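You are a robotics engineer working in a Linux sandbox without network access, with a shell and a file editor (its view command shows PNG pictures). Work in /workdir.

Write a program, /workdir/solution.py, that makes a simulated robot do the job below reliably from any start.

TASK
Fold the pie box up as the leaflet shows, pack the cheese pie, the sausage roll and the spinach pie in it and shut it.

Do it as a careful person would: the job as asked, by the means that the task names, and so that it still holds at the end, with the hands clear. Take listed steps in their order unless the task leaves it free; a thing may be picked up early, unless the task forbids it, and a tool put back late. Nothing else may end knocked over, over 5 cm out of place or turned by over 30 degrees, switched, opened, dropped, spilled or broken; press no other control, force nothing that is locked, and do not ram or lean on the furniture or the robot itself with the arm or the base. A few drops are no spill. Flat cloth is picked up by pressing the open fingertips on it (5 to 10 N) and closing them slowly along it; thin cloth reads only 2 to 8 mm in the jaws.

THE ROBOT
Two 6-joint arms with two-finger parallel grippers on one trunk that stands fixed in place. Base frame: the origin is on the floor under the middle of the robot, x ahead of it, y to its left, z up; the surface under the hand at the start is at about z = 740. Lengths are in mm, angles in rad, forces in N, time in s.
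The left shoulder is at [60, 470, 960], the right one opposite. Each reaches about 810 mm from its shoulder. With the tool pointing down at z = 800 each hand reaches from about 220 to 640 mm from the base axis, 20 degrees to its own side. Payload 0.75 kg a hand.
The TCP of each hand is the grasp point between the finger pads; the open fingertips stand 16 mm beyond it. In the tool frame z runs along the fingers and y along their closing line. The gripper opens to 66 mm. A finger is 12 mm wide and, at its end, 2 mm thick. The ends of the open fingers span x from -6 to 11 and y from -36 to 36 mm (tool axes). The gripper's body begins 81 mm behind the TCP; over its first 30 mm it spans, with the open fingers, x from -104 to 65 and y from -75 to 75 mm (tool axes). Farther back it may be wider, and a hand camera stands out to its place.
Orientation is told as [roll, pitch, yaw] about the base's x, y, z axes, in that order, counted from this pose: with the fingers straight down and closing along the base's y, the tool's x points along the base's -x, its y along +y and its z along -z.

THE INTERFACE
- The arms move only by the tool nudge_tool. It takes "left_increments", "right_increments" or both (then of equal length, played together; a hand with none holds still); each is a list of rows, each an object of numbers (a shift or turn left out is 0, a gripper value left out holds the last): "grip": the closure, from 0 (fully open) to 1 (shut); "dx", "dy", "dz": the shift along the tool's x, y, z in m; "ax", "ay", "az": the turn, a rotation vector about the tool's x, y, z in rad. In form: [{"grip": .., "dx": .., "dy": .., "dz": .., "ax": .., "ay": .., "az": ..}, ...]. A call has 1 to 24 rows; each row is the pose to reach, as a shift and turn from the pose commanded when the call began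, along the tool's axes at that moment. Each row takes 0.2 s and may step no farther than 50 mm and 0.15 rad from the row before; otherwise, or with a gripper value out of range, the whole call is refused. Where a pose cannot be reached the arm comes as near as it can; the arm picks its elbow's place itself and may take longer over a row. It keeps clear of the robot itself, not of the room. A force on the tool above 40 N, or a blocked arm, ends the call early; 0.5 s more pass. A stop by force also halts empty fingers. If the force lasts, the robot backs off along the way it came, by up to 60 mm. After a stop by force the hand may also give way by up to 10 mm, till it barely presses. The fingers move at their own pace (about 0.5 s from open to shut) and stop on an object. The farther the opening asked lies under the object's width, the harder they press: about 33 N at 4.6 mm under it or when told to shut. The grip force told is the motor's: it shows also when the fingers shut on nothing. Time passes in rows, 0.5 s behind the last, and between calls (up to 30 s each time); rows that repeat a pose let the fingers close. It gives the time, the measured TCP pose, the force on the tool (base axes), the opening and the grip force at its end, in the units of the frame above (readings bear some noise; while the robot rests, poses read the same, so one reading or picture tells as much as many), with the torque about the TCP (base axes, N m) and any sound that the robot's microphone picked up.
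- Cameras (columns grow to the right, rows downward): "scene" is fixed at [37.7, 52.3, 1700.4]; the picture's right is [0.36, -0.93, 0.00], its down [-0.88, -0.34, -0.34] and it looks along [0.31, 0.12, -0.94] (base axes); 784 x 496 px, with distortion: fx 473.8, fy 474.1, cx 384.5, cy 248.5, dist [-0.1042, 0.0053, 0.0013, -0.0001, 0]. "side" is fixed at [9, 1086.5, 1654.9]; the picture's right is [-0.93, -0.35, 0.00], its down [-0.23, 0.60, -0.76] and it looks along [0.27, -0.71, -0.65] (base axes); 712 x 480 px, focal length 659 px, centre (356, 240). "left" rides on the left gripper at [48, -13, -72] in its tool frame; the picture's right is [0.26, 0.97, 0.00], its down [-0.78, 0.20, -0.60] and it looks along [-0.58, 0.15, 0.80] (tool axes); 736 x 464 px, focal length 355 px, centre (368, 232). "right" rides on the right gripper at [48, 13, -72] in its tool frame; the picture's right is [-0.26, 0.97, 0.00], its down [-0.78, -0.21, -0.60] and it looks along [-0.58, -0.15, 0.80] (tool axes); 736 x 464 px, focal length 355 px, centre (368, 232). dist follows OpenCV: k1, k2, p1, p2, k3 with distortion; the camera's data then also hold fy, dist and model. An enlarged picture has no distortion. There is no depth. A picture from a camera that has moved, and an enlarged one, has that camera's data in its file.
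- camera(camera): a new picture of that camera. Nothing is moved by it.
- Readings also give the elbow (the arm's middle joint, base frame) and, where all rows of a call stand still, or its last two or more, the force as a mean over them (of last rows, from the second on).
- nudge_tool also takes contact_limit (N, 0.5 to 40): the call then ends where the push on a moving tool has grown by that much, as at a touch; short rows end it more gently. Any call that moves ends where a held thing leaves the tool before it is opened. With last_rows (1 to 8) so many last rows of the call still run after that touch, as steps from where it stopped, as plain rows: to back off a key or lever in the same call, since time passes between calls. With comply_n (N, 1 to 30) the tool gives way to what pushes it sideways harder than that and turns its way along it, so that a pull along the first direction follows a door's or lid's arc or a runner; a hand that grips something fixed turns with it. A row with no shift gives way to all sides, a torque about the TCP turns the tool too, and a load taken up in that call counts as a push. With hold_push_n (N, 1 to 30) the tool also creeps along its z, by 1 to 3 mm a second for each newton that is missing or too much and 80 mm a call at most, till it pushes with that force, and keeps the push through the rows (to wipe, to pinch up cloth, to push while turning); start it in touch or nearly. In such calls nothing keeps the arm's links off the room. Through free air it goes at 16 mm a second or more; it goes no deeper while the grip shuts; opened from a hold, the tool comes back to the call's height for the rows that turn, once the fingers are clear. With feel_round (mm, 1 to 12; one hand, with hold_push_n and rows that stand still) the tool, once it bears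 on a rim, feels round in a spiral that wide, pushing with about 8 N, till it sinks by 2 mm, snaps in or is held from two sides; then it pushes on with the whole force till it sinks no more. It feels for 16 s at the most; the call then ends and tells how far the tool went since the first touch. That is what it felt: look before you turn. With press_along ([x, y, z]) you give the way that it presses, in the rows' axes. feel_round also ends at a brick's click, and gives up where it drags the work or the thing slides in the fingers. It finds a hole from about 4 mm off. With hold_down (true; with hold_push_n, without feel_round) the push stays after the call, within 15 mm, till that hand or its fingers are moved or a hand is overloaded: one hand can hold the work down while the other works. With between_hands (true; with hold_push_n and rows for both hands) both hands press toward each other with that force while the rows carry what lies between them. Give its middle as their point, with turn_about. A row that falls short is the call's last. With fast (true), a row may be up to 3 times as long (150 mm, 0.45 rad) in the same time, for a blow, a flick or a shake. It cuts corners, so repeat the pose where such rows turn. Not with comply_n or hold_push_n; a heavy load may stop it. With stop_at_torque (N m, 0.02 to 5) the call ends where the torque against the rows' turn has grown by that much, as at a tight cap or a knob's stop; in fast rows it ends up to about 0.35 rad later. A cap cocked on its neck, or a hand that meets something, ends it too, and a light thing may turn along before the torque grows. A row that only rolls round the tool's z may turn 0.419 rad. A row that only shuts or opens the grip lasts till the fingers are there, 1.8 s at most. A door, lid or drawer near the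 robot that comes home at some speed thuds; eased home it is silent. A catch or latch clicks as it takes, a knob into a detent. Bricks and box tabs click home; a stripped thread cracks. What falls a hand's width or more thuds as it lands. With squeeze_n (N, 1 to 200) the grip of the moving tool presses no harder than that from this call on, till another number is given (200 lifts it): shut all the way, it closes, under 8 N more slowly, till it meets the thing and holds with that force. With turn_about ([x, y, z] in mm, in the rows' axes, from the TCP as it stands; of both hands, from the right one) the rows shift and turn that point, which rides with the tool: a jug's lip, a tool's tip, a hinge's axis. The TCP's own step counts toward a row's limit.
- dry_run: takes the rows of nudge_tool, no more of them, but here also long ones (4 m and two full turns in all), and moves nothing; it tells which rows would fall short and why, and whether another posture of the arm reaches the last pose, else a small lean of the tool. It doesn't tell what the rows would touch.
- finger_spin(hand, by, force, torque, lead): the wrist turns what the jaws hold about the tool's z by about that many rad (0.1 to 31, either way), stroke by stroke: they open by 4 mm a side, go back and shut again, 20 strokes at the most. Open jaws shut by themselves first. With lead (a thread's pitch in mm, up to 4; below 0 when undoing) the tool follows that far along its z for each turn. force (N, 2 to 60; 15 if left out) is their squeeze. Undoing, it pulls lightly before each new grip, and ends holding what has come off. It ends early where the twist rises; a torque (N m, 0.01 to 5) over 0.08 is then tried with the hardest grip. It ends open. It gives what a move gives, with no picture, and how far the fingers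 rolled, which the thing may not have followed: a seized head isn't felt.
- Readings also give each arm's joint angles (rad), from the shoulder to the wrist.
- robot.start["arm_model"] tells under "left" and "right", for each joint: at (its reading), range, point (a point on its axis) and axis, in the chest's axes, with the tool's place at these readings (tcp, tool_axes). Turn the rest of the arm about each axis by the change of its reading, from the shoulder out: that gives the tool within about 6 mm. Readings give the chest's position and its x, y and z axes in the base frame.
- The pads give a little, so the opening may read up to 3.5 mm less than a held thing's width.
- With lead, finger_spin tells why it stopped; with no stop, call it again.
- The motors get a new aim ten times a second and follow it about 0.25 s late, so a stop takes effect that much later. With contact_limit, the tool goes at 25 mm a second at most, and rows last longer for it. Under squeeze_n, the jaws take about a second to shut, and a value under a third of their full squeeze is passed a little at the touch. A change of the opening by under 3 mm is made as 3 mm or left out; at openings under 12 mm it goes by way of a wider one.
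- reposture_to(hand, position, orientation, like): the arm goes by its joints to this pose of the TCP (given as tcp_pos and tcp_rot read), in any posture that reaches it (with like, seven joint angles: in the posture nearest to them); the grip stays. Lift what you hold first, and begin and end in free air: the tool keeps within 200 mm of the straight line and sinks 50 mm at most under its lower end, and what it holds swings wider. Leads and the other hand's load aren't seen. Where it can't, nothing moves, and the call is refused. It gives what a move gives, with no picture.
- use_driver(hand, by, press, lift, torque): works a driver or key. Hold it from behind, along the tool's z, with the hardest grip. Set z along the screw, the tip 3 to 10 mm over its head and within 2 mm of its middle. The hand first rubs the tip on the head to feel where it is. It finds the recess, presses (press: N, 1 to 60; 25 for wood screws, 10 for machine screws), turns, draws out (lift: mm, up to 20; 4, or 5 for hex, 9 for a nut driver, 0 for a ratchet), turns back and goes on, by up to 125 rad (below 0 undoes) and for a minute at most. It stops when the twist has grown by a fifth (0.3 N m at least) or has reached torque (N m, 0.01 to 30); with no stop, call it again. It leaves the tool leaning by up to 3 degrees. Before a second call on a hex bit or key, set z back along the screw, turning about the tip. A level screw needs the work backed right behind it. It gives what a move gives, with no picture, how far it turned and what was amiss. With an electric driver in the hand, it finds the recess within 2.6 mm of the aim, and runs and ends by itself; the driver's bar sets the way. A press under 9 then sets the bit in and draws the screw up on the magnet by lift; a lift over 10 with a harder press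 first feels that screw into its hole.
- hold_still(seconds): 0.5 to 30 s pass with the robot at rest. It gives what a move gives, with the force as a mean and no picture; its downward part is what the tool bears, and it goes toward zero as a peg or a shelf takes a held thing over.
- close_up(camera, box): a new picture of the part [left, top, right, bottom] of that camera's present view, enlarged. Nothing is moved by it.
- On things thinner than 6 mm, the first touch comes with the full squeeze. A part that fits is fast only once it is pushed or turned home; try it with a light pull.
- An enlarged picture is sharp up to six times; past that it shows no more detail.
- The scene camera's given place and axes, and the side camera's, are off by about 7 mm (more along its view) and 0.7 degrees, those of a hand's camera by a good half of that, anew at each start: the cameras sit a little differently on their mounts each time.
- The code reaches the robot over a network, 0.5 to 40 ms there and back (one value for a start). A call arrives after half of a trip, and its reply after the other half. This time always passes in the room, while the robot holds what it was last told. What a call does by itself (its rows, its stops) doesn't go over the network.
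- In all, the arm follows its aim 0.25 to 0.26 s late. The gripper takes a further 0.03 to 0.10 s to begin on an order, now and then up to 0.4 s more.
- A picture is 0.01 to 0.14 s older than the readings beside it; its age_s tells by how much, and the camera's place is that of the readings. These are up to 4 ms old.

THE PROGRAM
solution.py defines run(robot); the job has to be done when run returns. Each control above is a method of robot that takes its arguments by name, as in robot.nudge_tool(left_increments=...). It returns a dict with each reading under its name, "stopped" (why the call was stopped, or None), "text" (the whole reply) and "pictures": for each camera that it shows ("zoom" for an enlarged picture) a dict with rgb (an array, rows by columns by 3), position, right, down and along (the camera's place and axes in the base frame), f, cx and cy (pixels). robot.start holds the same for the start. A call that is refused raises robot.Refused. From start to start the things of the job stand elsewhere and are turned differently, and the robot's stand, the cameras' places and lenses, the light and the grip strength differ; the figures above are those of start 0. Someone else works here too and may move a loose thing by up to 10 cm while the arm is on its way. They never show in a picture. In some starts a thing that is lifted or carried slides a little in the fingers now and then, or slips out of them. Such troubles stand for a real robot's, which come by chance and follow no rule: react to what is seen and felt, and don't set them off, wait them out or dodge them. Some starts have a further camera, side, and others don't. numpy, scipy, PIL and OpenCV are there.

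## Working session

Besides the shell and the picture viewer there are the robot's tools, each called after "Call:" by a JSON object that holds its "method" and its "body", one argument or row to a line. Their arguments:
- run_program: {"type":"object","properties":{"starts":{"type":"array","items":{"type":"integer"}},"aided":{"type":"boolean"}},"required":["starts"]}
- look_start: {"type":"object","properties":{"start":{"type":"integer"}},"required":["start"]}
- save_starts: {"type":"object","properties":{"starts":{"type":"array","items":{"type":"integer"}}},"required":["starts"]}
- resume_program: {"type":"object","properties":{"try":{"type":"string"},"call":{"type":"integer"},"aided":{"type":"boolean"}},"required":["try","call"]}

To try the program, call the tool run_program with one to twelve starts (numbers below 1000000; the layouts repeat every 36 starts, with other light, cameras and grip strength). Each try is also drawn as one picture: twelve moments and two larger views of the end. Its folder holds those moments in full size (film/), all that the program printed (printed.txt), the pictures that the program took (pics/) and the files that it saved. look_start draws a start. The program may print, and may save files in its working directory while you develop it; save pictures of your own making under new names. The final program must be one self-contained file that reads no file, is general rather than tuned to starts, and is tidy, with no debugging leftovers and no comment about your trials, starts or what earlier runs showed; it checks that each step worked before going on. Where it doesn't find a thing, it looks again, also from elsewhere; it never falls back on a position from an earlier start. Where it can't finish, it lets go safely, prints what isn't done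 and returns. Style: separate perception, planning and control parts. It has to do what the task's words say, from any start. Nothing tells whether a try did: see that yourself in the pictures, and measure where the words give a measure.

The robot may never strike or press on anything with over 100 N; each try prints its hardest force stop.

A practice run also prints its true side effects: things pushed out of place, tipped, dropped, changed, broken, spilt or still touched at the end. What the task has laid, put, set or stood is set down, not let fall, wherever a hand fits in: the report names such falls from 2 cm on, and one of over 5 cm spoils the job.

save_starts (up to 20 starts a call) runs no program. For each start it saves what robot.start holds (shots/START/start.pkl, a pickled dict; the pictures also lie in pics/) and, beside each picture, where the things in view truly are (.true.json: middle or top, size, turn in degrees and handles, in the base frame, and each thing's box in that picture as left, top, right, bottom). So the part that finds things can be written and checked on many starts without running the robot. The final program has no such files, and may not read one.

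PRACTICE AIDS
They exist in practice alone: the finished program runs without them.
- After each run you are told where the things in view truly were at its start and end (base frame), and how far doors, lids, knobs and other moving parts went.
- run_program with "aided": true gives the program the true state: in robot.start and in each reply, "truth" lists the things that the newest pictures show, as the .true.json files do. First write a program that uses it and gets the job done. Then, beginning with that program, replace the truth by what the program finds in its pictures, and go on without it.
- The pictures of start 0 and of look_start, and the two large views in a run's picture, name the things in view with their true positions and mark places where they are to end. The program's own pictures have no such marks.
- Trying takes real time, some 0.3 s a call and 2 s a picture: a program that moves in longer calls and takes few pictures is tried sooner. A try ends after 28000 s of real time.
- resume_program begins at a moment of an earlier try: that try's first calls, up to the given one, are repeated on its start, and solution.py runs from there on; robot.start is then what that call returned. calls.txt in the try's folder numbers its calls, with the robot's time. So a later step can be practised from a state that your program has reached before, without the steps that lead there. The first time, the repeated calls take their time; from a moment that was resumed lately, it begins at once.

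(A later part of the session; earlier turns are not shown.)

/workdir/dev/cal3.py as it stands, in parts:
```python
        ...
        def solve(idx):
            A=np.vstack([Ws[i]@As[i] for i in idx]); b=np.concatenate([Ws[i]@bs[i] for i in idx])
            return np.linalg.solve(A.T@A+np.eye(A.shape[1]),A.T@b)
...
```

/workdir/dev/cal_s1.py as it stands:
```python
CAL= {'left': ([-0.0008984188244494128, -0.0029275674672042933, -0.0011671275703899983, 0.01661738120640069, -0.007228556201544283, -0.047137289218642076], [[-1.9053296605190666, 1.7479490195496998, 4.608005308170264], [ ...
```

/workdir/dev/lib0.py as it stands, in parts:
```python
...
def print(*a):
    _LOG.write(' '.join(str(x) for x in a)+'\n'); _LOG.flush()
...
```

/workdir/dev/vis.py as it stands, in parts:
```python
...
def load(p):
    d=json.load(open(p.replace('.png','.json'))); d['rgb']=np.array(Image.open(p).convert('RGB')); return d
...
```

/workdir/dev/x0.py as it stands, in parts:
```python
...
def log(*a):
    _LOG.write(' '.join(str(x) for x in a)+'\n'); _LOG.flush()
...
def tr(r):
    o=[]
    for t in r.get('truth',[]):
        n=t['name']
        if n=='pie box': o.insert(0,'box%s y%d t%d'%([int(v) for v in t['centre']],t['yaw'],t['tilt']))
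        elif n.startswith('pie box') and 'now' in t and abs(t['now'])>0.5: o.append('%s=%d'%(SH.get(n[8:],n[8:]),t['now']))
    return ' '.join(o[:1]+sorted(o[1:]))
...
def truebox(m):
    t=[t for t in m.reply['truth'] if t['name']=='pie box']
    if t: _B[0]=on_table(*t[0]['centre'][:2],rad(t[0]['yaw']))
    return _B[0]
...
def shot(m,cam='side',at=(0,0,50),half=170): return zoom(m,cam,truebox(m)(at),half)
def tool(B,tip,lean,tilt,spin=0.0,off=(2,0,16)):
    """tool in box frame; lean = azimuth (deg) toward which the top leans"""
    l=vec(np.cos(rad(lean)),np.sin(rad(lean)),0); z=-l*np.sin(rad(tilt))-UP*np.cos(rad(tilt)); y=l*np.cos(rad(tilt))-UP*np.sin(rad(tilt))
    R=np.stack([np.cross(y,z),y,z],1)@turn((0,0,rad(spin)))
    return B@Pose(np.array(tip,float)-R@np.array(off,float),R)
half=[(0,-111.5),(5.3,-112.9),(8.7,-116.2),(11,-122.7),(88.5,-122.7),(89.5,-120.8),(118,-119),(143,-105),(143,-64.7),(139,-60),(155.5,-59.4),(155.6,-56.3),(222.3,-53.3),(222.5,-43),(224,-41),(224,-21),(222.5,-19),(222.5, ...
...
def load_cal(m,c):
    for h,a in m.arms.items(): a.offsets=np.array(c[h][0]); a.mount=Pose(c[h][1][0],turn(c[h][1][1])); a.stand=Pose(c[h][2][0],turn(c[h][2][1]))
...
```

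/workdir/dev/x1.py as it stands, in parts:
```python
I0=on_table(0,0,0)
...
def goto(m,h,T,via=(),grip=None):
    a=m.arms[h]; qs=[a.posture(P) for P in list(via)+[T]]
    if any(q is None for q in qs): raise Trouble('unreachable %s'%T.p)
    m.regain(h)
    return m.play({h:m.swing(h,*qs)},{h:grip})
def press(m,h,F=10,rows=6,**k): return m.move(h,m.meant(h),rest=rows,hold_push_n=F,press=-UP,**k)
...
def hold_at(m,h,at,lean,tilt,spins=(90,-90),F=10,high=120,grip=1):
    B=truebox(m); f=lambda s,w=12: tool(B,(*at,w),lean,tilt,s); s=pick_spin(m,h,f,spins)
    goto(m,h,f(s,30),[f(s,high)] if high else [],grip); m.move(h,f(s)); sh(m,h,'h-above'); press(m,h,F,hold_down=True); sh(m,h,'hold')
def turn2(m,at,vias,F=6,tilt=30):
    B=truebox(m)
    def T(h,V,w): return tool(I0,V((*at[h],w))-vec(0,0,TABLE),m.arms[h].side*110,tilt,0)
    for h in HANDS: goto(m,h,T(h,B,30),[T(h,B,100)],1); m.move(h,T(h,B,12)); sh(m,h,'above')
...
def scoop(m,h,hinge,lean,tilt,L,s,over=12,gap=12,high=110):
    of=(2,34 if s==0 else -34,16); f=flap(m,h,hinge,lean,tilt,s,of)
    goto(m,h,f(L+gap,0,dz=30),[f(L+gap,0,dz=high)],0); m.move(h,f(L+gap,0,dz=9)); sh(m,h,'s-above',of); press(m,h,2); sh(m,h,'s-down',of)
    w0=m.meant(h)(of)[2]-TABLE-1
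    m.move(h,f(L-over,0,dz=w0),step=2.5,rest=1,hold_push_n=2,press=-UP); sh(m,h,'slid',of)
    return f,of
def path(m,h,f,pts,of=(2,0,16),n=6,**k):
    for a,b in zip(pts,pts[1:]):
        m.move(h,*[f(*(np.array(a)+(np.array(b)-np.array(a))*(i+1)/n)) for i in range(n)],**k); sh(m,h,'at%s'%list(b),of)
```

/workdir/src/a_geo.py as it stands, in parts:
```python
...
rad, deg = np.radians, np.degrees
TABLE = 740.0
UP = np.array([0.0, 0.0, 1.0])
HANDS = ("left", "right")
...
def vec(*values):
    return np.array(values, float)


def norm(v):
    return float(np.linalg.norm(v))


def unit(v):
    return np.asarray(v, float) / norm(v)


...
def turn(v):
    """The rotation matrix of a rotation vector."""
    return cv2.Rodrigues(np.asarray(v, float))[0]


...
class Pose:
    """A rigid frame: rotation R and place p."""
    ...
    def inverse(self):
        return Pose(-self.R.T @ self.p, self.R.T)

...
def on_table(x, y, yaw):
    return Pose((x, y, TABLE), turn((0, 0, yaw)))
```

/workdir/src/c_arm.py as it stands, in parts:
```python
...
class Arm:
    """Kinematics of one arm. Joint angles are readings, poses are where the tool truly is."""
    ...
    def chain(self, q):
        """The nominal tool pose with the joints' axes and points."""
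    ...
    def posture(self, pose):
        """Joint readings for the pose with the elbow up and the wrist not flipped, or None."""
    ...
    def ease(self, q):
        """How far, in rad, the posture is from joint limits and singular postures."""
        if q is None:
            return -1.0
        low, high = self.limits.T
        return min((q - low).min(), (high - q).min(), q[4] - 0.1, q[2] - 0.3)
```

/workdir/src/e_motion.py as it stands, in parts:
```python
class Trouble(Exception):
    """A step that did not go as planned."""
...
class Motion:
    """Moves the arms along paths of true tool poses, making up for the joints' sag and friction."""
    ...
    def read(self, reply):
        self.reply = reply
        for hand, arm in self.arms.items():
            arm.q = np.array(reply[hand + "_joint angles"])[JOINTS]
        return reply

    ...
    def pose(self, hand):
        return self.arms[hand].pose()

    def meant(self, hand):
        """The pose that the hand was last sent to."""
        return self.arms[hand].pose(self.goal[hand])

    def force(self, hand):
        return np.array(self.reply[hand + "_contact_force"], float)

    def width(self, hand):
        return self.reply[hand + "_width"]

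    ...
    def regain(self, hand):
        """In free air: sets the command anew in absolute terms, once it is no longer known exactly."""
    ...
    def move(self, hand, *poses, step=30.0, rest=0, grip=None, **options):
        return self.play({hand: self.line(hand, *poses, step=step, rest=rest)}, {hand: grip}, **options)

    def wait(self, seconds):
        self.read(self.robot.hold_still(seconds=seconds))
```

```bash
cd /workdir; ./lg
```

```text
runs/020_start1
above t79 l tip[-112.7   89.8   11.8] lag[ 2.3 -0.1 -0.2] F[ 0.  -0.2  2. ] w0 box[371, 172, 741] y-96 t0 
above t86 r tip[ 66.6 -99.6   6.8] lag[ 6.3 -4.5 -5. ] F[ 7.3 -2.6  2.7] w0 box[371, 172, 741] y-96 t0 
down t88 l tip[-112.5   88.7    3.1] lag[ 3.3 -0.2 -0.1] F[-1.  -5.2  8.8] w0 box[372, 171, 741] y-96 t0 
down t88 r tip[  61.4 -100.     7.1] lag[ 2.2 -3.8 -0. ] F[ 7.3 -1.3  7.4] w0 box[372, 171, 741] y-96 t0 
drag t90 l tip[-116.6   83.5    2.8] lag[3.8 9.7 0.1] F[2.1 5.1 3.9] w0 box[326, 201, 741] y-92 t0 
drag t90 r tip[ 88.7 -59.    7.2] lag[-0.3 11.9  0.1] F[-7.   6.   4.5] w0 box[326, 201, 741] y-92 t0 
drag t93 l tip[-116.7   80.7    2.8] lag[ 1.8 15.1  0.1] F[-0.2  6.2  7.2] w0 box[259, 222, 741] y-88 t0 
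drag t93 r tip[130.2  62.8   5. ] lag[-5.5 -8.4  0.1] F[ 3.6 -4.7  5.6] w0 box[259, 222, 741] y-88 t0 
drag t96 l tip[-112.4   69.2    2.3] lag[8.3 5.7 0. ] F[0.4 3.2 5.5] w0 box[277, 146, 741] y-51 t0 
drag t96 r tip[129.4  82.7   5.7] lag[-3.2 -0.3  0.1] F[ 0.3 -9.4  7.6] w0 box[277, 146, 741] y-51 t0 
off t97 l tip[-117.6   63.7   52.2] lag[6.  1.2 0. ] F[ 2.1  1.5 -2.6] w0 box[277, 144, 741] y-52 t0 
off t97 r tip[134.6  79.8  35.8] lag[  4.7  -6.3 -19.6] F[-0.6  3.9 -1.6] w0 box[277, 144, 741] y-52 t0 
h-above t101 l tip[69.4 73.7 26.2] lag[ 8.5 31.7 14.3] F[-13.5   7.4  16.1] w0 box[277, 144, 741] y-52 t0 
hold t103 l tip[68.7 73.7 25.7] lag[ 7.8 31.7  0.2] F[-8.   8.6 10. ] w0 box[277, 144, 741] y-52 t0 
s-above t106 r tip[198.4  53.8   8.2] lag[0. 0. 0.] F[ 14.  -21.7 -10.8] w66 box[277, 144, 741] y-52 t0  right hand out of reach, approached as far as the arm can: row 1 (row 1: the arm would meet the other arm; short by 30.0 mm a
s-down t106 r tip[198.3  54.    7.6] lag[0. 0. 0.] F[ 13.2 -20.1 -10.6] w66 box[277, 144, 741] y-52 t0  right hand out of reach, approached as far as the arm can: row 1 (row 1: the arm would meet the robot's body; short by 10.0 mm
slid t110 r tip[198.5  54.3   7.9] lag[0. 0. 0.] F[ 13.1 -17.6 -11.5] w66 box[277, 144, 741] y-52 t0  right hand out of reach, approached as far as the arm can: row 1 (row 1: the arm would meet the robot's body; short by 49.0 mm a
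at[55, 15, 30] t111 r tip[198.5  54.3   7.9] lag[0. 0. 0.] F[ 14.  -16.2 -11.6] w66 box[277, 144, 741] y-52 t0  right hand out of reach, approached as far as the arm can: row 1 (row 1: the arm would meet the other arm; short by 34
at[55, 30, 30] t112 r tip[198.5  54.5   7.4] lag[0. 0. 0.] F[ 13.8 -16.9 -11.1] w66 box[277, 144, 741] y-52 t0  right hand out of reach, approached as far as the arm can: row 1 (row 1: the arm would meet the other arm; short by 32
at[46, 60, 35] t112 r tip[198.5  54.5   7.4] lag[0. 0. 0.] F[ 14.  -16.9 -11.1] w66 box[277, 144, 741] y-52 t0  right hand out of reach, approached as far as the arm can: row 1 (row 1: the arm would meet the other arm; short by 35
at[44, 100, 45] t113 r tip[198.5  54.5   7.4] lag[0. 0. 0.] F[ 13.2 -16.6 -10.4] w66 box[277, 144, 741] y-52 t0  right hand out of reach, approached as far as the arm can: row 1 (row 1: the arm would meet the other arm; short by 3
at[44, 135, 50] t114 r tip[198.5  54.5   7.4] lag[0. 0. 0.] F[ 13.3 -15.2 -11.6] w66 box[277, 144, 741] y-52 t0  right hand out of reach, approached as far as the arm can: row 1 (row 1: the arm would meet the other arm; short by 3
at[44, 155, 50] t115 r tip[198.4  55.1   8. ] lag[0. 0. 0.] F[ 13.4 -15.5 -10.2] w66 box[277, 144, 741] y-52 t0  right hand out of reach, approached as far as the arm can: row 1 (row 1: the arm would meet the other arm; short by 3
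pressed t116 r tip[198.3  55.1   8. ] lag[0. 0. 0.] F[ 11.5 -12.8 -11.1] w66 box[277, 144, 741] y-52 t0  right hand out of reach, approached as far as the arm can: row 1 (row 1: the arm would meet the robot's body; short by 10.0 m
at[48, 120, 50] t125 r tip[197.2  55.4   8.1] lag[0. 0. 0.] F[ 12.6 -12.9 -11.3] w66 box[277, 144, 741] y-52 t0  right hand out of reach, approached as far as the arm can: row 1 (row 1: the arm would meet the other arm; short by 3
at[55, 70, 45] t126 r tip[197.2  55.4   8.1] lag[0. 0. 0.] F[ 13.1 -13.  -10.3] w66 box[277, 144, 741] y-52 t0  right hand out of reach, approached as far as the arm can: row 1 (row 1: the arm would meet the other arm; short by 36
at[90, 50, 45] t126 r tip[197.1  55.6   8.5] lag[0. 0. 0.] F[ 12.9 -13.2 -11.9] w66 box[277, 144, 741] y-52 t0  right hand out of reach, approached as far as the arm can: row 1 (row 1: the arm would meet the other arm; short by 35
```

```bash
cd /workdir; cat > dev/e5.py <<'E'
def run(robot):
    m=Motion(robot); load_cal(m,CAL); robot.camera(camera='scene'); m.wait(0.5); B=truebox(m); h='right'
    def s2(tag):
        a=m.arms[h]; t,ax,pt=a.chain(a.q); J=np.vstack([np.cross(ax,t.p-pt).T/1000,ax.T]); tau=-J.T@np.r_[m.force(h),m.reply[h+'_wrist_torque']]
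        log(tag,'tip',B.inverse()(m.pose(h)((2,0,16))),'cmd-read',m.aim[h].p-t.p,'F',m.force(h),'tau',tau,'dq',1000*(a.solve(a.stand@m.aim[h])+a.offsets-a.q),truebox(m).p[:2])
    T=lambda w,u=60:tool(I0,B((u,-95,w))-vec(0,0,TABLE),-110,30,0)
    goto(m,h,T(30),[T(100)],1); s2('30')
    for w in(20,14,10,6,2,-2,-6,-10,-14,-10,-6,-2,2,6,10,20): m.move(h,T(w),rest=1); s2(w)
    m.move(h,T(10)); s2(10)
    for k in range(3): press(m,h,6); s2('push'); 
    log(m.reply['text'][-700:])
    w=m.meant(h)((2,0,16))[2]-TABLE
    m.move(h,T(w,100),step=4,hold_push_n=6,press=-UP); s2('drag')
    for w in(5,10,15,20,25,30,40): m.move(h,T(w,100),rest=1); s2(w)
    m.regain(h); s2('regain')
E
./mk dev/cal_s1.py dev/x1.py dev/e5.py
```

```text
(no output)
```

Call:
{"method": "resume_program", "body": {
  "try": "runs/016_start1",
  "call": 31,
  "aided": true
}}

```text
start 1: the program ran to its end; ended at 109 s after 34 calls; force stops 0; side effects: none; picture: runs/021_start1/film.png
truly, at the start (base frame, mm): pie box middle [371.0, 172.0, 741.0], turned -96.0 degrees; cheese pie middle [526.0, -306.0, 754.0], turned 54.0 degrees; pie box inside top [375.0, 171.0, 742.0], turned -96.0 degrees; sausage roll middle [455.0, -255.0, 755.0], turned 54.0 degrees; spinach pie middle [383.0, -203.0, 754.0], turned 54.0 degrees; pastry tray middle [455.0, -255.0, 744.0], turned 54.0 degrees; pie box front wall middle [281.0, 181.0, 741.0], turned to 0.0 degrees (shut 90.0, open 0.0); pie box right front ear middle [271.0, 67.0, 741.0], turned to -0.0 degrees (shut 90.0, open 0.0); pie box right outer wall middle [359.0, 49.0, 741.0], turned to -0.0 degrees (shut 90.0, open 0.0); pie box right wall top middle [356.0, 15.0, 741.0], turned to 0.0 degrees (shut 90.0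, open 0.0); pie box back wall middle [461.0, 163.0, 741.0], turned to -0.0 degrees (shut 90.0, open 0.0); pie box right back ear middle [448.0, 49.0, 741.0], turned to 0.0 degrees (shut 90.0, open 0.0); pie box right inner wall middle [352.0, -18.0, 741.0], turned to 0.0 degrees (shut 90.0, open 0.0); pie box left front ear middle [294.0, 294.0, 741.0], turned to -0.0 degrees (shut 90.0, open 0.0); pie box left outer wall middle [383.0, 294.0, 741.0], turned to -0.0 degrees (shut 90.0, open 0.0); pie box left back ear middle [471.0, 277.0, 741.0], turned to 0.0 degrees (shut 90.0, open 0.0)
truly, at the end (base frame, mm): pie box middle [371.0, 172.0, 741.0], turned -96.0 degrees; cheese pie middle [526.0, -306.0, 754.0], turned 54.0 degrees; pie box inside top [375.0, 171.0, 742.0], turned -96.0 degrees; sausage roll middle [455.0, -255.0, 755.0], turned 54.0 degrees; spinach pie middle [383.0, -203.0, 754.0], turned 54.0 degrees; pie box right front ear middle [271.0, 67.0, 741.0], turned to -0.0 degrees (shut 90.0, open 0.0); pie box right outer wall middle [359.0, 49.0, 741.0], turned to -0.0 degrees (shut 90.0, open 0.0); pie box right wall top middle [356.0, 15.0, 741.0], turned to 0.0 degrees (shut 90.0, open 0.0); pie box front wall middle [281.0, 181.0, 741.0], turned to 0.0 degrees (shut 90.0, open 0.0); pie box right inner wall middle [352.0, -18.0, 741.0], turned to 0.0 degrees (shut 90.0, open 0.0); pie box right back ear middle [448.0, 49.0, 741.0], turned to 0.0 degrees (shut 90.0, open 0.0); pie box back wall middle [461.0, 163.0, 741.0], turned to -0.0 degrees (shut 90.0, open 0.0); pie box left front ear middle [294.0, 294.0, 741.0], turned to -0.0 degrees (shut 90.0, open 0.0); pie box left outer wall middle [383.0, 294.0, 741.0], turned to -0.0 degrees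 (shut 90.0, open 0.0); pie box right lid wing middle [541.0, 48.0, 741.0], turned to 0.0 degrees (shut 90.0, open 0.0); pie box left wall top middle [386.0, 328.0, 741.0], turned to 0.0 degrees (shut 90.0, open 0.0)
truly, parts that move: pie box front wall turns from 90 (shut) to 0 (open) degrees: 0 at the start, 0 to 0 on the way, 0 at the end; pie box right front ear turns from 90 (shut) to 0 (open) degrees: -0 at the start, -0 to -0 on the way, -0 at the end; pie box right outer wall turns from 90 (shut) to 0 (open) degrees: -0 at the start, -0 to -0 on the way, -0 at the end; pie box right wall top turns from 90 (shut) to 0 (open) degrees: 0 at the start, 0 to 0 on the way, 0 at the end; pie box back wall turns from 90 (shut) to 0 (open) degrees: -0 at the start, -0 to -0 on the way, -0 at the end; pie box right back ear turns from 90 (shut) to 0 (open) degrees: 0 at the start, 0 to 0 on the way, 0 at the end; pie box right inner wall turns from 90 (shut) to 0 (open) degrees: 0 at the start, 0 to 0 on the way, 0 at the end; pie box left front ear turns from 90 (shut) to 0 (open) degrees: -0 at the start, -0 to -0 on the way, -0 at the end
```

```bash
cd /workdir; W=400 ./lg
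```

```text
runs/021_start1
30 tip [ 62.3 -98.8  25.1] cmd-read [2.1 4.5 8.7] F [0.3 0.8 1.2] tau [0.  0.8 0.6 0.  0.2 0. ] dq [  0.2  -8.3 -10.3  -5.4  -0.3   5.5] [371. 172.]
20 tip [ 63.6 -99.1  14. ] cmd-read [ 2.9  6.4 10.4] F [-1.1 -1.9  2.1] tau [-0.2  0.8 -0.1 -0.1 -0.3 -0. ] dq [  0.1  -8.8 -13.1  -5.6  -4.9   6. ] [371. 172.]
14 tip [ 62.9 -99.1   8.2] cmd-read [ 3.   6.3 10.9] F [0.7 0.5 1.2] tau [ 0.4  0.8  0.6 -0.   0.2 -0.1] dq [  0.   -8.9 -15.9  -6.7   1.1   8.3] [371. 172.]
10 tip [ 63.  -99.1   7.2] cmd-read [3.3 7.2 8.8] F [-1.1 -0.8  1.3] tau [-0.4  0.5 -0.  -0.1 -0.2 -0. ] dq [  0.   -2.7 -19.5  -6.8  -3.9   8.6] [371. 172.]
6 tip [ 63.  -99.1   7.2] cmd-read [0. 0. 0.] F [ 0.  -1.2  1.9] tau [ 0.3  0.8  0.2  0.1 -0.1  0. ] dq [-0. -0.  0.  0. -0. -0.] [371. 172.]
2 tip [ 55.5 -96.    9. ] cmd-read [5.9 1.9 3.2] F [-1.7 -6.6  4.3] tau [ 0.3  1.2 -0.9  0.1 -0.9  0.1] dq [ -7.6   3.8 -19.   -1.   10.3   0.3] [371. 172.]
-2 tip [ 54.5 -95.8   9.9] cmd-read [ 5.5  0.9 -1.7] F [-3.5 -6.5  4.1] tau [-0.8  0.9 -1.2 -0.1 -1.   0.1] dq [ -7.6  12.2 -18.5  -1.1   5.4   0.4] [371. 172.]
-6 tip [ 54.5 -95.8   9.9] cmd-read [0. 0. 0.] F [-2.9 -6.6  2.8] tau [-0.4  0.1 -1.6 -0.1 -1.1  0. ] dq [-0. -0.  0.  0. -0. -0.] [371. 172.]
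-10 tip [ 54.8 -94.6   9.9] cmd-read [0. 0. 0.] F [-2.6 -6.6  3.5] tau [-0.2  0.6 -1.4 -0.1 -1.1  0. ] dq [-0. -0.  0.  0. -0. -0.] [371. 172.]
-14 tip [ 54.5 -94.5   9.4] cmd-read [0. 0. 0.] F [-1.7 -6.6  3.3] tau [ 0.3  0.5 -1.3  0.1 -1.   0.1] dq [-0. -0.  0.  0. -0. -0.] [371. 172.]
-10 tip [ 54.5 -94.5   9.4] cmd-read [0. 0. 0.] F [-2.4 -5.9  3.2] tau [-0.2  0.6 -1.2 -0.1 -0.9  0. ] dq [-0. -0.  0.  0. -0. -0.] [371. 172.]
-6 tip [ 54.5 -94.5   9.4] cmd-read [0. 0. 0.] F [-2.6 -5.4  3.5] tau [-0.5  0.8 -0.9 -0.1 -0.8  0. ] dq [-0. -0.  0.  0. -0. -0.] [371. 172.]
-2 tip [ 54.5 -94.5   9.4] cmd-read [0. 0. 0.] F [-2.8 -4.1  3.5] tau [-0.9  1.1 -0.5 -0.1 -0.6  0. ] dq [-0. -0.  0.  0. -0. -0.] [371. 172.]
2 tip [ 54.2 -94.4   9.7] cmd-read [0. 0. 0.] F [-2.7 -5.3  3.1] tau [-0.5  0.6 -1.  -0.1 -0.8  0. ] dq [-0. -0.  0.  0. -0. -0.] [371. 172.]
6 tip [ 58.6 -94.7   7.5] cmd-read [0.9 0.6 7.2] F [-1.8 -1.8  1.4] tau [-0.6  0.3 -0.4 -0.3 -0.4 -0.2] dq [ -0.4 -15.2   6.4  -4.4   0.2  -5.3] [371. 172.]
10 tip [ 58.8 -94.5   7.3] cmd-read [ 1.1  1.8 14.6] F [ 0.7  5.8 -1.6] tau [-0.7 -0.   1.2 -0.3  0.7 -0.2] dq [ -0.3 -28.7   7.8  -2.3   6.1  -3.5] [371. 172.]
20 tip [ 60.6 -91.7  15.3] cmd-read [-1.6  3.7 16.5] F [ 2.6  6.9 -3.3] tau [ 0.  -0.5  1.4 -0.   1.  -0. ] dq [  4.8 -29.8   2.8  -1.9  10.1  -0.1] [371. 172.]
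10 tip [ 57.2 -90.8  15.8] cmd-read [-2.5  0.9 -0. ] F [-1.6 -0.7  2.2] tau [-0.7  1.   0.3 -0.2 -0.1 -0. ] dq [ 4.7  1.3 -3.9 -2.3  6.1  0.5] [371. 172.]
push tip [ 57.7 -90.8   9.4] cmd-read [0. 0. 0.] F [-1.1 -2.9  2.1] tau [-0.1  0.6 -0.4 -0.  -0.4  0. ] dq [-0. -0.  0.  0. -0. -0.] [371. 172.]
push tip [ 53.  -89.5  10.6] cmd-read [0. 0. 0.] F [-3.  -6.6  4.6] tau [-0.5  1.2 -1.  -0.2 -1.  -0. ] dq [-0. -0.  0.  0. -0. -0.] [371. 172.]
push tip [ 48.5 -88.2  11.6] cmd-read [0. 0. 0.] F [-3.  -8.1  3.4] tau [-0.1  0.2 -1.8 -0.1 -1.3  0. ] dq [-0. -0.  0.  0. -0. -0.] [371. 172.]
.977, 0.0, 1.447, 0.195]
left_elbow: [37.9, 473.1, 1265.0]
right_tcp_pos: [280.9, 120.5, 758.1]
right_tcp_rot: [-0.539, 0.021, 2.815]
right_contact_force: [-3.0, -8.1, 3.4]
right_mean force: [-2.26, -6.3, 2.75]
right_wrist_torque: [-0.08, 0.22, 0.12]
right_width: 0.0
right_finger_force: 25.4
right_joint angles: [1.213, 0.929, 0.0, 1.215, -0.005, 0.461, -1.604]
right_elbow: [157.1, -212.1, 1092.0]
right hand out of reach, approached as far as the arm can: row 4 (row 4: the arm would meet the robot's body; short by 0.0 mm and 0.0 rad)
right joints allow a turn about the tool's z of: [4.538, 0.0]
chest position: [-0.1, -0.1, 960.0]
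chest axes: [[1.0, 0.0, 0.0], [0.0, 1.0, 0.0], [0.0, 0.0, 1.0]]
drag tip [ 54.2 -89.   12.2] cmd-read [0. 0. 0.] F [2.8 8.3 2.7] tau [ 0.1  2.8  3.3 -0.6  1.2 -0.5] dq [-0. -0.  0.  0. -0. -0.] [371. 172.]
5 tip [102.  -89.4   8.8] cmd-read [-1.2  6.3  8.2] F [ 2.4  6.5 -2.8] tau [-0.1 -0.3  1.6 -0.1  0.9 -0.1] dq [  5.7  -8.4 -10.6   2.1   1.1  14. ] [371. 172.]
10 tip [105.7 -89.9   8.7] cmd-read [-1.   8.3 12.3] F [ 1.8  3.8 -2.8] tau [ 0.2 -0.7  0.7  0.   0.6 -0. ] dq [  5.7 -14.4 -12.    9.4  -0.4  11.2] [371. 172.]
15 tip [104.5 -89.8  16. ] cmd-read [-1.3  7.1 10.1] F [ 2.2  5.6 -3.2] tau [-0.  -0.6  1.2 -0.   0.8  0. ] dq [  5.8 -11.2 -10.9   5.7   0.3  12.4] [371. 172.]
20 tip [104.4 -89.6  20.3] cmd-read [-1.5  6.9 10.7] F [ 2.   5.8 -3.7] tau [-0.2 -0.9  1.1  0.   0.8  0.1] dq [  5.8 -12.9 -10.1   7.    1.2  13.5] [371. 172.]
25 tip [105.6 -89.7  25.4] cmd-read [-1.3  8.  10.6] F [ 2.7  3.9 -3. ] tau [ 0.6 -0.8  0.8  0.1  0.6 -0. ] dq [  5.9  -9.5 -16.6   9.4   4.2  11.6] [371. 172.]
30 tip [105.9 -89.8  30.1] cmd-read [-1.2  8.2 10.9] F [ 2.3  4.5 -2.8] tau [ 0.2 -0.7  0.9  0.1  0.7  0. ] dq [  5.9  -9.9 -16.3   8.8   2.3  10.6] [371. 172.]
40 tip [106.7 -90.   38.8] cmd-read [-0.8  9.1 12.5] F [ 1.6  3.9 -3.3] tau [-0.  -1.1  0.5  0.   0.5  0. ] dq [  6.  -11.2 -17.8   7.6   0.2  12.5] [371. 172.]
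regain tip [106.7 -90.7  38.7] cmd-read [-0.2  9.  12.6] F [-2.  -4.6  1.8] tau [-0.1  0.2 -1.1  0.  -0.7  0. ] dq [  6.  -11.2 -17.8   0.6  -0.8   5.5] [371. 172.]
```

```bash
cd /workdir; cat > src/b_box.py <<'E'


class Panel:
    """One panel of the blank: its outline on the flat blank and the crease by which it hangs on its parent.

    On the blank, u runs along the box's long side to its right and v toward the lid.
    """

    def __init__(self, parent, outward, hinge, outline):
        self.parent, self.hinge = parent, hinge
        self.outward = vec(*outward, 0)
        self.axis = np.cross(self.outward, UP)
        self.pivot = self.outward * hinge + UP
        corners = np.array(outline, float)
        if cv2.contourArea(corners.astype(np.float32), oriented=True) < 0:
            corners = corners[::-1]
        self.corners = np.c_[corners, np.ones(len(corners))]
        rim, normals = [], []
        for a, b in zip(self.corners, np.roll(self.corners, -1, 0)):
            count = max(1, round(norm(b - a) / 4))
            rim += [a + (b - a) * (i + 0.5) / count for i in range(count)]
            normals += [np.cross(unit(b - a), UP)] * count
        self.rim, self.normals = np.array(rim), np.array(normals)
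        hull = cv2.convexHull(corners.astype(np.float32))[:, 0].astype(float)
        sides = [np.cross(unit(np.r_[b - a, 0]), UP) for a, b in zip(hull, np.roll(hull, -1, 0))]
        self.solid = Solid(sides + [UP, -UP], [n[:2] @ a for n, a in zip(sides, hull)] + [2, 0])

    def folded(self, angle):
        R = turn(self.axis * angle)
        return Pose(self.pivot - R @ self.pivot, R)


def mirrored(half):
    return half + [(-u, v) for u, v in half[::-1]]


def blank_panels():
    ear = [(88.5, 60.2), (139, 60.3), (143, 64.8), (143, 105), (118, 119), (88.5, 121)]
    wing = [(83, 124.3), (91.7, 125.8), (101.3, 130), (111.7, 137.6), (120, 146.3), (128, 156.3), (138.1, 172),
            (138.1, 212.4), (83, 232)]
    notch = [(4, -112.3), (8.7, -116.2), (11, -122.7)]
    panels = {
        "floor": Panel(None, (0, 1), 0, mirrored([(90.7, -58.5), (90.7, 58.5)])),
        "front": Panel("floor", (0, -1), 58.5, mirrored(notch + [(88.5, -122.7), (88.5, -58.5)])),
        "back": Panel("floor", (0, 1), 58.5, mirrored([(88.5, 58.5), (88.5, 122.7)])),
        "lid": Panel("back", (0, 1), 122.7, mirrored([(83, 122.7), (83, 236.5)])),
        "tuck": Panel("lid", (0, 1), 236.5, mirrored([(78.6, 236.5), (78.6, 273), (76.4, 282.5), (71, 289.2),
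                                                     (65, 293.3), (56.5, 294.8)])),
    }
    for name, s in SIDES.items():
        def add(part, parent, hinge, outline):
            panels[name + " " + part] = Panel(parent, (s, 0), hinge, [(s * u, v) for u, v in outline])

        add("front ear", "front", 88.5, [(u, -v) for u, v in ear])
        add("back ear", "back", 88.5, ear)
        add("outer", "floor", 90.7, [(90.7, -59.4), (154.8, -59.4), (154.8, 59.4), (90.7, 59.4)])
        add("top", name + " outer", 154.8, [(154.8, -56.3), (159.6, -56.3), (159.6, 56.3), (154.8, 56.3)])
        tab = [(222.3, 53.3), (222.3, 43), (224, 41), (224, 21), (222.3, 19)]
        add("inner", name + " top", 159.6, [(159.6, 56.3)] + tab + [(u, -v) for u, v in tab[::-1]] + [(159.6, -56.3)])
        add("wing", "lid", 83, wing)
    return panels


SIDES = {"left": -1, "right": 1}
PANELS = blank_panels()


class Box:
    """The state of the box: where its floor lies and how far each crease is folded, in degrees."""

    def __init__(self, pose, angles=None):
        self.pose = pose
        self.angles = {**dict.fromkeys(PANELS, 0.0), **(angles or {})}

    @property
    def yaw(self):
        return np.arctan2(self.pose.R[1, 0], self.pose.R[0, 0])

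    def but(self, angles):
        return Box(self.pose, {**self.angles, **angles})

    def frames(self):
        """For each panel, the pose that takes points of the flat blank to where they are now."""
        frames = {None: self.pose}
        for name, panel in PANELS.items():
            frames[name] = frames[panel.parent] @ panel.folded(rad(self.angles[name]))
        del frames[None]
        return frames
E
cat >> src/a_geo.py <<'E'


class Solid:
    """A convex solid, bounded by planes with these outward normals and offsets."""

    def __init__(self, normals, offsets):
        lengths = np.linalg.norm(np.array(normals, float), axis=1)
        self.normals, self.offsets = np.array(normals) / lengths[:, None], np.array(offsets) / lengths

    def distance(self, points):
        """A lower bound of each point's distance from the solid; below zero inside it."""
        return (points @ self.normals.T - self.offsets).max(-1)

    def placed(self, pose):
        normals = self.normals @ pose.R.T
        return Solid(normals, self.offsets + normals @ pose.p)


def block(low, high):
    return Solid(np.vstack([np.eye(3), -np.eye(3)]), np.r_[high, np.negative(low)])
E
cat > src/d_space.py <<'E'


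TIP = vec(2, 0, 16)
OPEN = 66.0


def edge_points(lower, upper, count):
    """Points on the edges of a solid whose two ends are rectangles (x0, x1, y0, y1, height over the fingertips)."""
    ends = [np.array([(x0, y0, 16 - h), (x1, y0, 16 - h), (x1, y1, 16 - h), (x0, y1, 16 - h)], float)
            for x0, x1, y0, y1, h in (lower, upper)]
    edges = [(a, b) for end in ends for a, b in zip(end, np.roll(end, 1, 0))] + list(zip(*ends))
    return np.vstack([np.linspace(a, b, 2 + int(norm(b - a) / count)) for a, b in edges])


def frustum(lower, upper):
    slope = (np.array(upper[:4], float) - lower[:4]) / (upper[4] - lower[4])
    normals, offsets = [UP, -UP], [16 - lower[4], upper[4] - 16]
    for i, (axis, sign) in enumerate(((0, -1), (0, 1), (1, -1), (1, 1))):
        normals.append(sign * (np.eye(3)[axis] + slope[i] * UP))
        offsets.append(sign * (lower[i] + slope[i] * (16 - lower[4])))
    return Solid(normals, offsets), edge_points(lower, upper, 20)


@lru_cache(None)
def gripper_parts(width):
    """The gripper in its tool frame, as {part: (solid, points on its edges)}."""
    parts = {}
    for name, s in (("plus", 1), ("minus", -1)):
        def cut(x0, x1, y0, y1, h):
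            return (x0, x1, *sorted((s * (width / 2 + y0), s * (width / 2 + y1))), h)

        parts[name + " finger"] = frustum(cut(-4.5, 8.5, 0, 2, 0), cut(-24, 21, 4.5, 28, 53))
        parts[name + " knuckle"] = frustum(cut(-24, 21, 0, 28, 53), cut(-36, 27, 0, 32, 92))
    for name, (x0, x1, y, h0, h1) in {"rail": (-40, 26, 75, 92, 118), "camera": (26, 62, 25, 84, 112),
                                      "housing": (-117, -30, 23, 108, 158), "wrist": (-32, 32, 32, 118, 230)}.items():
        parts[name] = frustum((x0, x1, -y, y, h0), (x0, x1, -y, y, h1))
    return parts


def gripper_gap(pose, width, solid, points=None, without=()):
    """The least distance between the gripper and a solid, with the name of the nearest part."""
    local = solid.placed(pose.inverse())
    inside = None if points is None else pose.inverse()(points)
    gaps = []
    for name, (part, edges) in gripper_parts(round(width)).items():
        if not name.endswith(without):
            gap = local.distance(edges).min()
            gaps.append((gap if inside is None else min(gap, part.distance(inside).min()), name))
    return min(gaps)


DECK = block((-400, -800, 600), (184, 800, 838))
DECK_EDGE = np.linspace((184, -700, 838), (184, 700, 838), 280)
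TABLE_TOP = Solid([UP], [TABLE])
E
sed -i '1s/^/from functools import lru_cache\n\n/' src/a_geo.py
cat > mk <<'E'
#!/bin/bash
cat src/a_geo.py src/b_box.py src/c_arm.py src/d_space.py src/e_motion.py dev/x0.py "$@" > solution.py; python3 -m py_compile solution.py
E
cat >> dev/x0.py <<'E'
TN={'front wall':'front','back wall':'back','lid':'lid','tuck flap':'tuck'}
for _s in('left','right'): TN.update({_s+' front ear':_s+' front ear',_s+' back ear':_s+' back ear',_s+' outer wall':_s+' outer',_s+' wall top':_s+' top',_s+' inner wall':_s+' inner',_s+' lid wing':_s+' wing'})
_A={}
def truestate(m):
    for t in m.reply.get('truth',[]):
        if t['name'][8:] in TN: _A[TN[t['name'][8:]]]=t['now']
    return Box(truebox(m),_A)
def gaps(pose,width,box,other=None,lim=15,skip=()):
    o=[]
    for n,s,p in [('deck',DECK,DECK_EDGE),('table',TABLE_TOP,None)]:
        g=gripper_gap(pose,width,s,p,('finger',) if n=='table' else ())
        if g[0]<lim: o.append('%s/%s:%d'%(n,g[1],g[0]))
    if box:
      for n,F in box.frames().items():
        if n in skip or F(PANELS[n].corners)[:,2].max()<TABLE+4: continue
        g=gripper_gap(pose,width,PANELS[n].solid.placed(F),F(PANELS[n].rim))
        if g[0]<lim: o.append('%s/%s:%d'%(n,g[1],g[0]))
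    if other:
        g=min((*gripper_gap(pose,width,s.placed(other[0]),other[0](e)),n) for n,(s,e) in gripper_parts(round(other[1])).items())
        if g[0]<lim+20: o.append('hand %s/%s:%d'%(g[2],g[1],g[0]))
    return o
OTHER={'left':'right','right':'left'}
def sh(m,h,tag='',off=(2,0,16)):
    S=truestate(m); B=S.pose; p=m.pose(h); a=m.meant(h); snd=[l[:150] for l in m.reply['text'].split('\n') if any(k in l for k in('sound','click','reach','clear','heard'))]
    f=lambda v:'[%s]'%' '.join('%.0f'%x for x in v)
    log('%s t%.0f %s tip%s lag%s F%s'%(tag,m.reply['time_s'],h[0],f(B.inverse()(p(off))),f(B.R.T@(p.p-a.p)),f(B.R.T@m.force(h))),tr(m.reply),*gaps(p,m.width(h),S,(m.pose(OTHER[h]),m.width(OTHER[h])),6),(m.reply['stopped'] or '')[:70],*snd)
    if 'out of reach' in m.reply['text']: raise Trouble('reach')
def run(robot):
    m=Motion(robot); load_cal(m,CAL); robot.camera(camera='scene'); m.wait(0.5)
    try: go(m)
    except Trouble as e: log('TROUBLE',e)
E
sed -i "s/o.insert(0,'box%s y%d t%d'%(\[int(v) for v in t\['centre'\]\],t\['yaw'\],t\['tilt'\]))/o.insert(0,'box(%d,%d,%d)%s'%(*t['centre'][:2],t['yaw'],' TILT%d'%t['tilt'] if t['tilt'] else ''))/" dev/x0.py
cat > dev/e4.py <<'E'
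def go(m):
    turn2(m,{'left':(-115,90),'right':(60,-95)},[on_table(345,190,rad(-80)),on_table(350,200,rad(-40)),on_table(365,190,rad(0))])
    hold_at(m,'left',(60,42),90,20,spins=(0,),high=0)
    f,of=scoop(m,'right',(-45,-58.5),-90,30,64,0)
    path(m,'right',f,[(52,0,30),(55,15,30),(55,30,30),(46,60,35),(44,100,45),(44,135,50),(44,155,50)],of); shot(m); shot(m,'scene')
    press(m,'right',5); sh(m,'right','pressed',of); m.wait(8)
    path(m,'right',f,[(44,160,50),(48,120,50),(55,70,45),(90,50,45)],of); shot(m)
E
sed -i 's/m.arms\[h\].side\*110,tilt,0)/m.arms[h].side*110,tilt,0 if h=="left" else 180)/' dev/x1.py
./mk dev/cal_s1.py dev/x1.py dev/e4.py
cat > dev/off.py <<'E'
import os,pickle; os.chdir('/tmp'); exec(open('/workdir/solution.py').read()); os.chdir('/workdir')
ST=pickle.load(open('shots/1/start.pkl','rb')); A={h:Arm(h,ST) for h in HANDS}
E
python3 - <<'E'
exec(open('dev/off.py').read())
B=on_table(365,190,0)
for h,T,w in(('right',tool(B,(-45,-135,0),-90,30,0,(2,34,16)),66),('right',tool(B,(-45,-18,15),-90,50,0,(2,34,16)),66),('left',tool(B,(60,42,0),90,20,0),0),('left',tool(on_table(371,172,rad(-96)),(-115,90,0),110+96,30,0),0),('right',tool(on_table(371,172,rad(-96)),(60,-95,0),-110+96,30,180),0)):
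    t=time.time(); print(h,A[h].ease(A[h].posture(T)),gaps(T,w,Box(B,{'front':155}),(tool(B,(60,42,0),90,20,0),0) if h=='right' else None,40),time.time()-t)
E
```

```text
right 0.36113583251453374 ['deck/housing:17', 'table/plus knuckle:32', 'front/minus finger:36', 'left front ear/minus finger:37'] 0.006731271743774414
right 0.15050855677534236 ['deck/housing:16', 'table/plus knuckle:28', 'front/plus finger:3', 'left front ear/plus finger:22', 'hand camera/minus finger:33'] 0.0036096572875976562
left 0.5069571786751597 ['front/minus finger:29', 'right front ear/minus finger:30'] 0.0022089481353759766
left 0.41628425258294577 ['table/plus knuckle:31'] 0.0023381710052490234
right 0.31088532853260964 ['deck/camera:3', 'table/minus knuckle:31', 'front/plus finger:8', 'left front ear/plus finger:5'] 0.0032644271850585938
```

```bash
cd /workdir; sed -i "s/'right':(60,-95)/'right':(55,-70)/; s/on_table(345,190,rad(-80)),on_table(350,200/on_table(360,185,rad(-80)),on_table(355,190/" dev/e4.py; ./mk dev/cal_s1.py dev/x1.py dev/e4.py
```

```text
(no output)
```

Call:
{"method": "resume_program", "body": {
  "try": "runs/016_start1",
  "call": 31,
  "aided": true
}}

```text
start 1: the program ran to its end; ended at 139 s after 38 calls; force stops 0; side effects: pie box is still touched; picture: runs/022_start1/film.png
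truly, at the start (base frame, mm): pie box middle [371.0, 172.0, 741.0], turned -96.0 degrees; cheese pie middle [526.0, -306.0, 754.0], turned 54.0 degrees; pie box inside top [375.0, 171.0, 742.0], turned -96.0 degrees; sausage roll middle [455.0, -255.0, 755.0], turned 54.0 degrees; spinach pie middle [383.0, -203.0, 754.0], turned 54.0 degrees; pastry tray middle [455.0, -255.0, 744.0], turned 54.0 degrees; pie box front wall middle [281.0, 181.0, 741.0], turned to 0.0 degrees (shut 90.0, open 0.0); pie box right front ear middle [271.0, 67.0, 741.0], turned to -0.0 degrees (shut 90.0, open 0.0); pie box right outer wall middle [359.0, 49.0, 741.0], turned to -0.0 degrees (shut 90.0, open 0.0); pie box right wall top middle [356.0, 15.0, 741.0], turned to 0.0 degrees (shut 90.0, open 0.0); pie box back wall middle [461.0, 163.0, 741.0], turned to -0.0 degrees (shut 90.0, open 0.0); pie box right back ear middle [448.0, 49.0, 741.0], turned to 0.0 degrees (shut 90.0, open 0.0); pie box right inner wall middle [352.0, -18.0, 741.0], turned to 0.0 degrees (shut 90.0, open 0.0); pie box left front ear middle [294.0, 294.0, 741.0], turned to -0.0 degrees (shut 90.0, open 0.0); pie box left outer wall middle [383.0, 294.0, 741.0], turned to -0.0 degrees (shut 90.0, open 0.0); pie box left back ear middle [471.0, 277.0, 741.0], turned to 0.0 degrees (shut 90.0, open 0.0)
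truly, at the end (base frame, mm): pie box middle [367.0, 157.0, 741.0], turned -41.0 degrees; cheese pie middle [526.0, -306.0, 754.0], turned 54.0 degrees; pie box inside top [369.0, 160.0, 742.0], turned -41.0 degrees; sausage roll middle [455.0, -255.0, 755.0], turned 54.0 degrees; spinach pie middle [383.0, -203.0, 754.0], turned 54.0 degrees; pie box right outer wall middle [459.0, 76.0, 741.0], turned to 0.0 degrees (shut 90.0, open 0.0); pie box right back ear middle [511.0, 148.0, 741.0], turned to 0.1 degrees (shut 90.0, open 0.0); pie box back wall middle [427.0, 225.0, 741.0], turned to -0.0 degrees (shut 90.0, open 0.0); pie box right wall top middle [485.0, 53.0, 741.0], turned to 0.0 degrees (shut 90.0, open 0.0); pie box right inner wall middle [510.0, 31.0, 741.0], turned to 0.0 degrees (shut 90.0, open 0.0); pie box right front ear middle [394.0, 15.0, 741.0], turned to 0.0 degrees (shut 90.0, open 0.0); pie box front wall middle [307.0, 90.0, 741.0], turned to -0.0 degrees (shut 90.0, open 0.0); pie box right lid wing middle [567.0, 222.0, 741.0], turned to 0.0 degrees (shut 90.0, open 0.0); pie box lid middle [486.0, 292.0, 741.0], turned to 0.0 degrees (shut 90.0, open 0.0); pie box left back ear middle [340.0, 300.0, 741.0], turned to 0.5 degrees (shut 90.0, open 0.0); pie box left outer wall middle [275.0, 239.0, 741.0], turned to 0.0 degrees (shut 90.0, open 0.0)
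truly, parts that move: pie box front wall turns from 90 (shut) to 0 (open) degrees: 0 at the start, 0 to 0.2 on the way, -0 at the end; pie box right front ear turns from 90 (shut) to 0 (open) degrees: -0 at the start, -0 to 0.2 on the way, 0 at the end; pie box right outer wall turns from 90 (shut) to 0 (open) degrees: -0 at the start, -0 to -0 on the way, 0 at the end; pie box right wall top turns from 90 (shut) to 0 (open) degrees: 0 at the start, 0 to 0 on the way, 0 at the end; pie box back wall turns from 90 (shut) to 0 (open) degrees: -0 at the start, -0 to -0 on the way, -0 at the end; pie box right back ear turns from 90 (shut) to 0 (open) degrees: 0 at the start, 0 to 0.1 on the way, 0.1 at the end; pie box right inner wall turns from 90 (shut) to 0 (open) degrees: 0 at the start, 0 to 0 on the way, 0 at the end; pie box left front ear turns from 90 (shut) to 0 (open) degrees: -0 at the start, -0 to 1 on the way, 0.8 at the end
```

```bash
cd /workdir; ./lg
```

```text
runs/022_start1
above t79 l tip[-114 89 11] lag[1 -1 -1] F[-0 -1 2] box(371,172,-96) 
above t85 r tip[55 -73 11] lag[-0 -2 -1] F[0 -0 2] box(371,172,-96) 
down t87 l tip[-106 91 2] lag[10 5 0] F[-4 -7 9] box(373,172,-97) 
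down t87 r tip[54 -73 5] lag[-3 -2 0] F[2 -1 7] box(373,172,-97) 
drag t88 l tip[-116 68 3] lag[27 19 0] F[2 7 2] box(370,175,-94) 
drag t88 r tip[54 -73 5] lag[-7 -8 0] F[-3 -1 6] box(370,175,-94) 
drag t91 l tip[-116 27 3] lag[51 37 0] F[-2 11 14] box(373,172,-77) LFE=1 LT=1 
drag t91 r tip[51 -50 5] lag[-13 -13 0] F[4 -10 9] box(373,172,-77) LFE=1 LT=1 
drag t94 l tip[-119 -0 2] lag[47 -13 0] F[3 4 6] box(368,161,-41) LFE=0 LT=0 
drag t94 r tip[58 2 5] lag[-8 -1 0] F[0 -11 7] box(368,161,-41) LFE=0 LT=0 
off t95 l tip[-129 -7 48] lag[39 -20 -4] F[0 0 -2] box(368,160,-41) LFE=0 LT=0 
off t95 r tip[71 -0 38] lag[6 -4 -17] F[-0 4 -2] box(368,160,-41) LFE=0 LT=0 
h-above t99 l tip[63 46 21] lag[3 4 9] F[-7 3 10] box(368,160,-41) hand rail/rail:-5 
hold t101 l tip[64 46 17] lag[3 4 0] F[-7 2 9] box(368,160,-41) hand rail/rail:-4 
s-above t108 r tip[140 -149 4] lag[168 -25 -8] F[-1 10 5] box(366,157,-41) 
s-down t110 r tip[143 -163 5] lag[162 -46 -4] F[-1 11 8] box(366,157,-41) deck/housing:-2 
slid t113 r tip[142 -164 5] lag[162 -68 -3] F[7 -7 10] box(366,157,-41) deck/housing:-1 
at[55, 15, 30] t115 r tip[118 -174 7] lag[138 -78 -16] F[-1 4 -4] box(366,157,-41) deck/housing:-11 
at[55, 30, 30] t117 r tip[116 -175 16] lag[136 -83 -21] F[4 -0 -4] box(366,157,-41) deck/housing:-17 
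at[46, 60, 35] t118 r tip[95 -154 28] lag[116 -87 -20] F[4 -3 2] box(366,157,-41) deck/housing:-15 
at[44, 100, 45] t120 r tip[74 -133 28] lag[97 -95 -23] F[2 -1 3] box(366,157,-41) LFE=0 deck/housing:-14 
at[44, 135, 50] t122 r tip[61 -117 11] lag[85 -102 -28] F[1 -4 3] box(366,157,-41) LFE=0 deck/housing:-14 
at[44, 155, 50] t124 r tip[59 -104 7] lag[83 -98 -20] F[0 -7 10] box(367,157,-41) LFE=0 deck/housing:-13 
pressed t126 r tip[58 -104 7] lag[83 -98 -9] F[2 -6 7] box(367,157,-41) LFE=0 deck/housing:-13 
at[48, 120, 50] t136 r tip[68 -127 25] lag[93 -103 -25] F[2 9 -6] box(367,157,-41) LFE=0 deck/housing:-15 
at[55, 70, 45] t138 r tip[73 -163 47] lag[97 -99 -13] F[2 6 -3] box(367,157,-41) deck/housing:-16 
at[90, 50, 45] t139 r tip[82 -199 67] lag[106 -95 -10] F[-1 5 -2] box(367,157,-41) deck/housing:2 
```

```bash
cd /workdir; cut -c1-200 runs/022_start1/calls.txt | sed -n 33,60p
```

```text
33 75.0 s hold_still
34 75.7 s reposture_to
35 78.3 s nudge_tool
36 79.0 s nudge_tool
37 79.7 s reposture_to
38 84.0 s nudge_tool
39 84.8 s nudge_tool
40 86.7 s nudge_tool
41 88.2 s nudge_tool
42 91.2 s nudge_tool
43 94.2 s nudge_tool
44 95.1 s nudge_tool
45 95.9 s reposture_to
46 98.6 s nudge_tool
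47 99.3 s nudge_tool
48 101.2 s nudge_tool
49 101.9 s reposture_to
50 104.4 s nudge_tool
51 108.5 s nudge_tool
52 110.5 s nudge_tool
53 113.2 s nudge_tool
54 114.9 s nudge_tool
55 116.6 s nudge_tool
56 118.5 s nudge_tool
57 120.3 s nudge_tool
58 122.0 s nudge_tool
59 123.8 s nudge_tool
60 123.8 s camera
```

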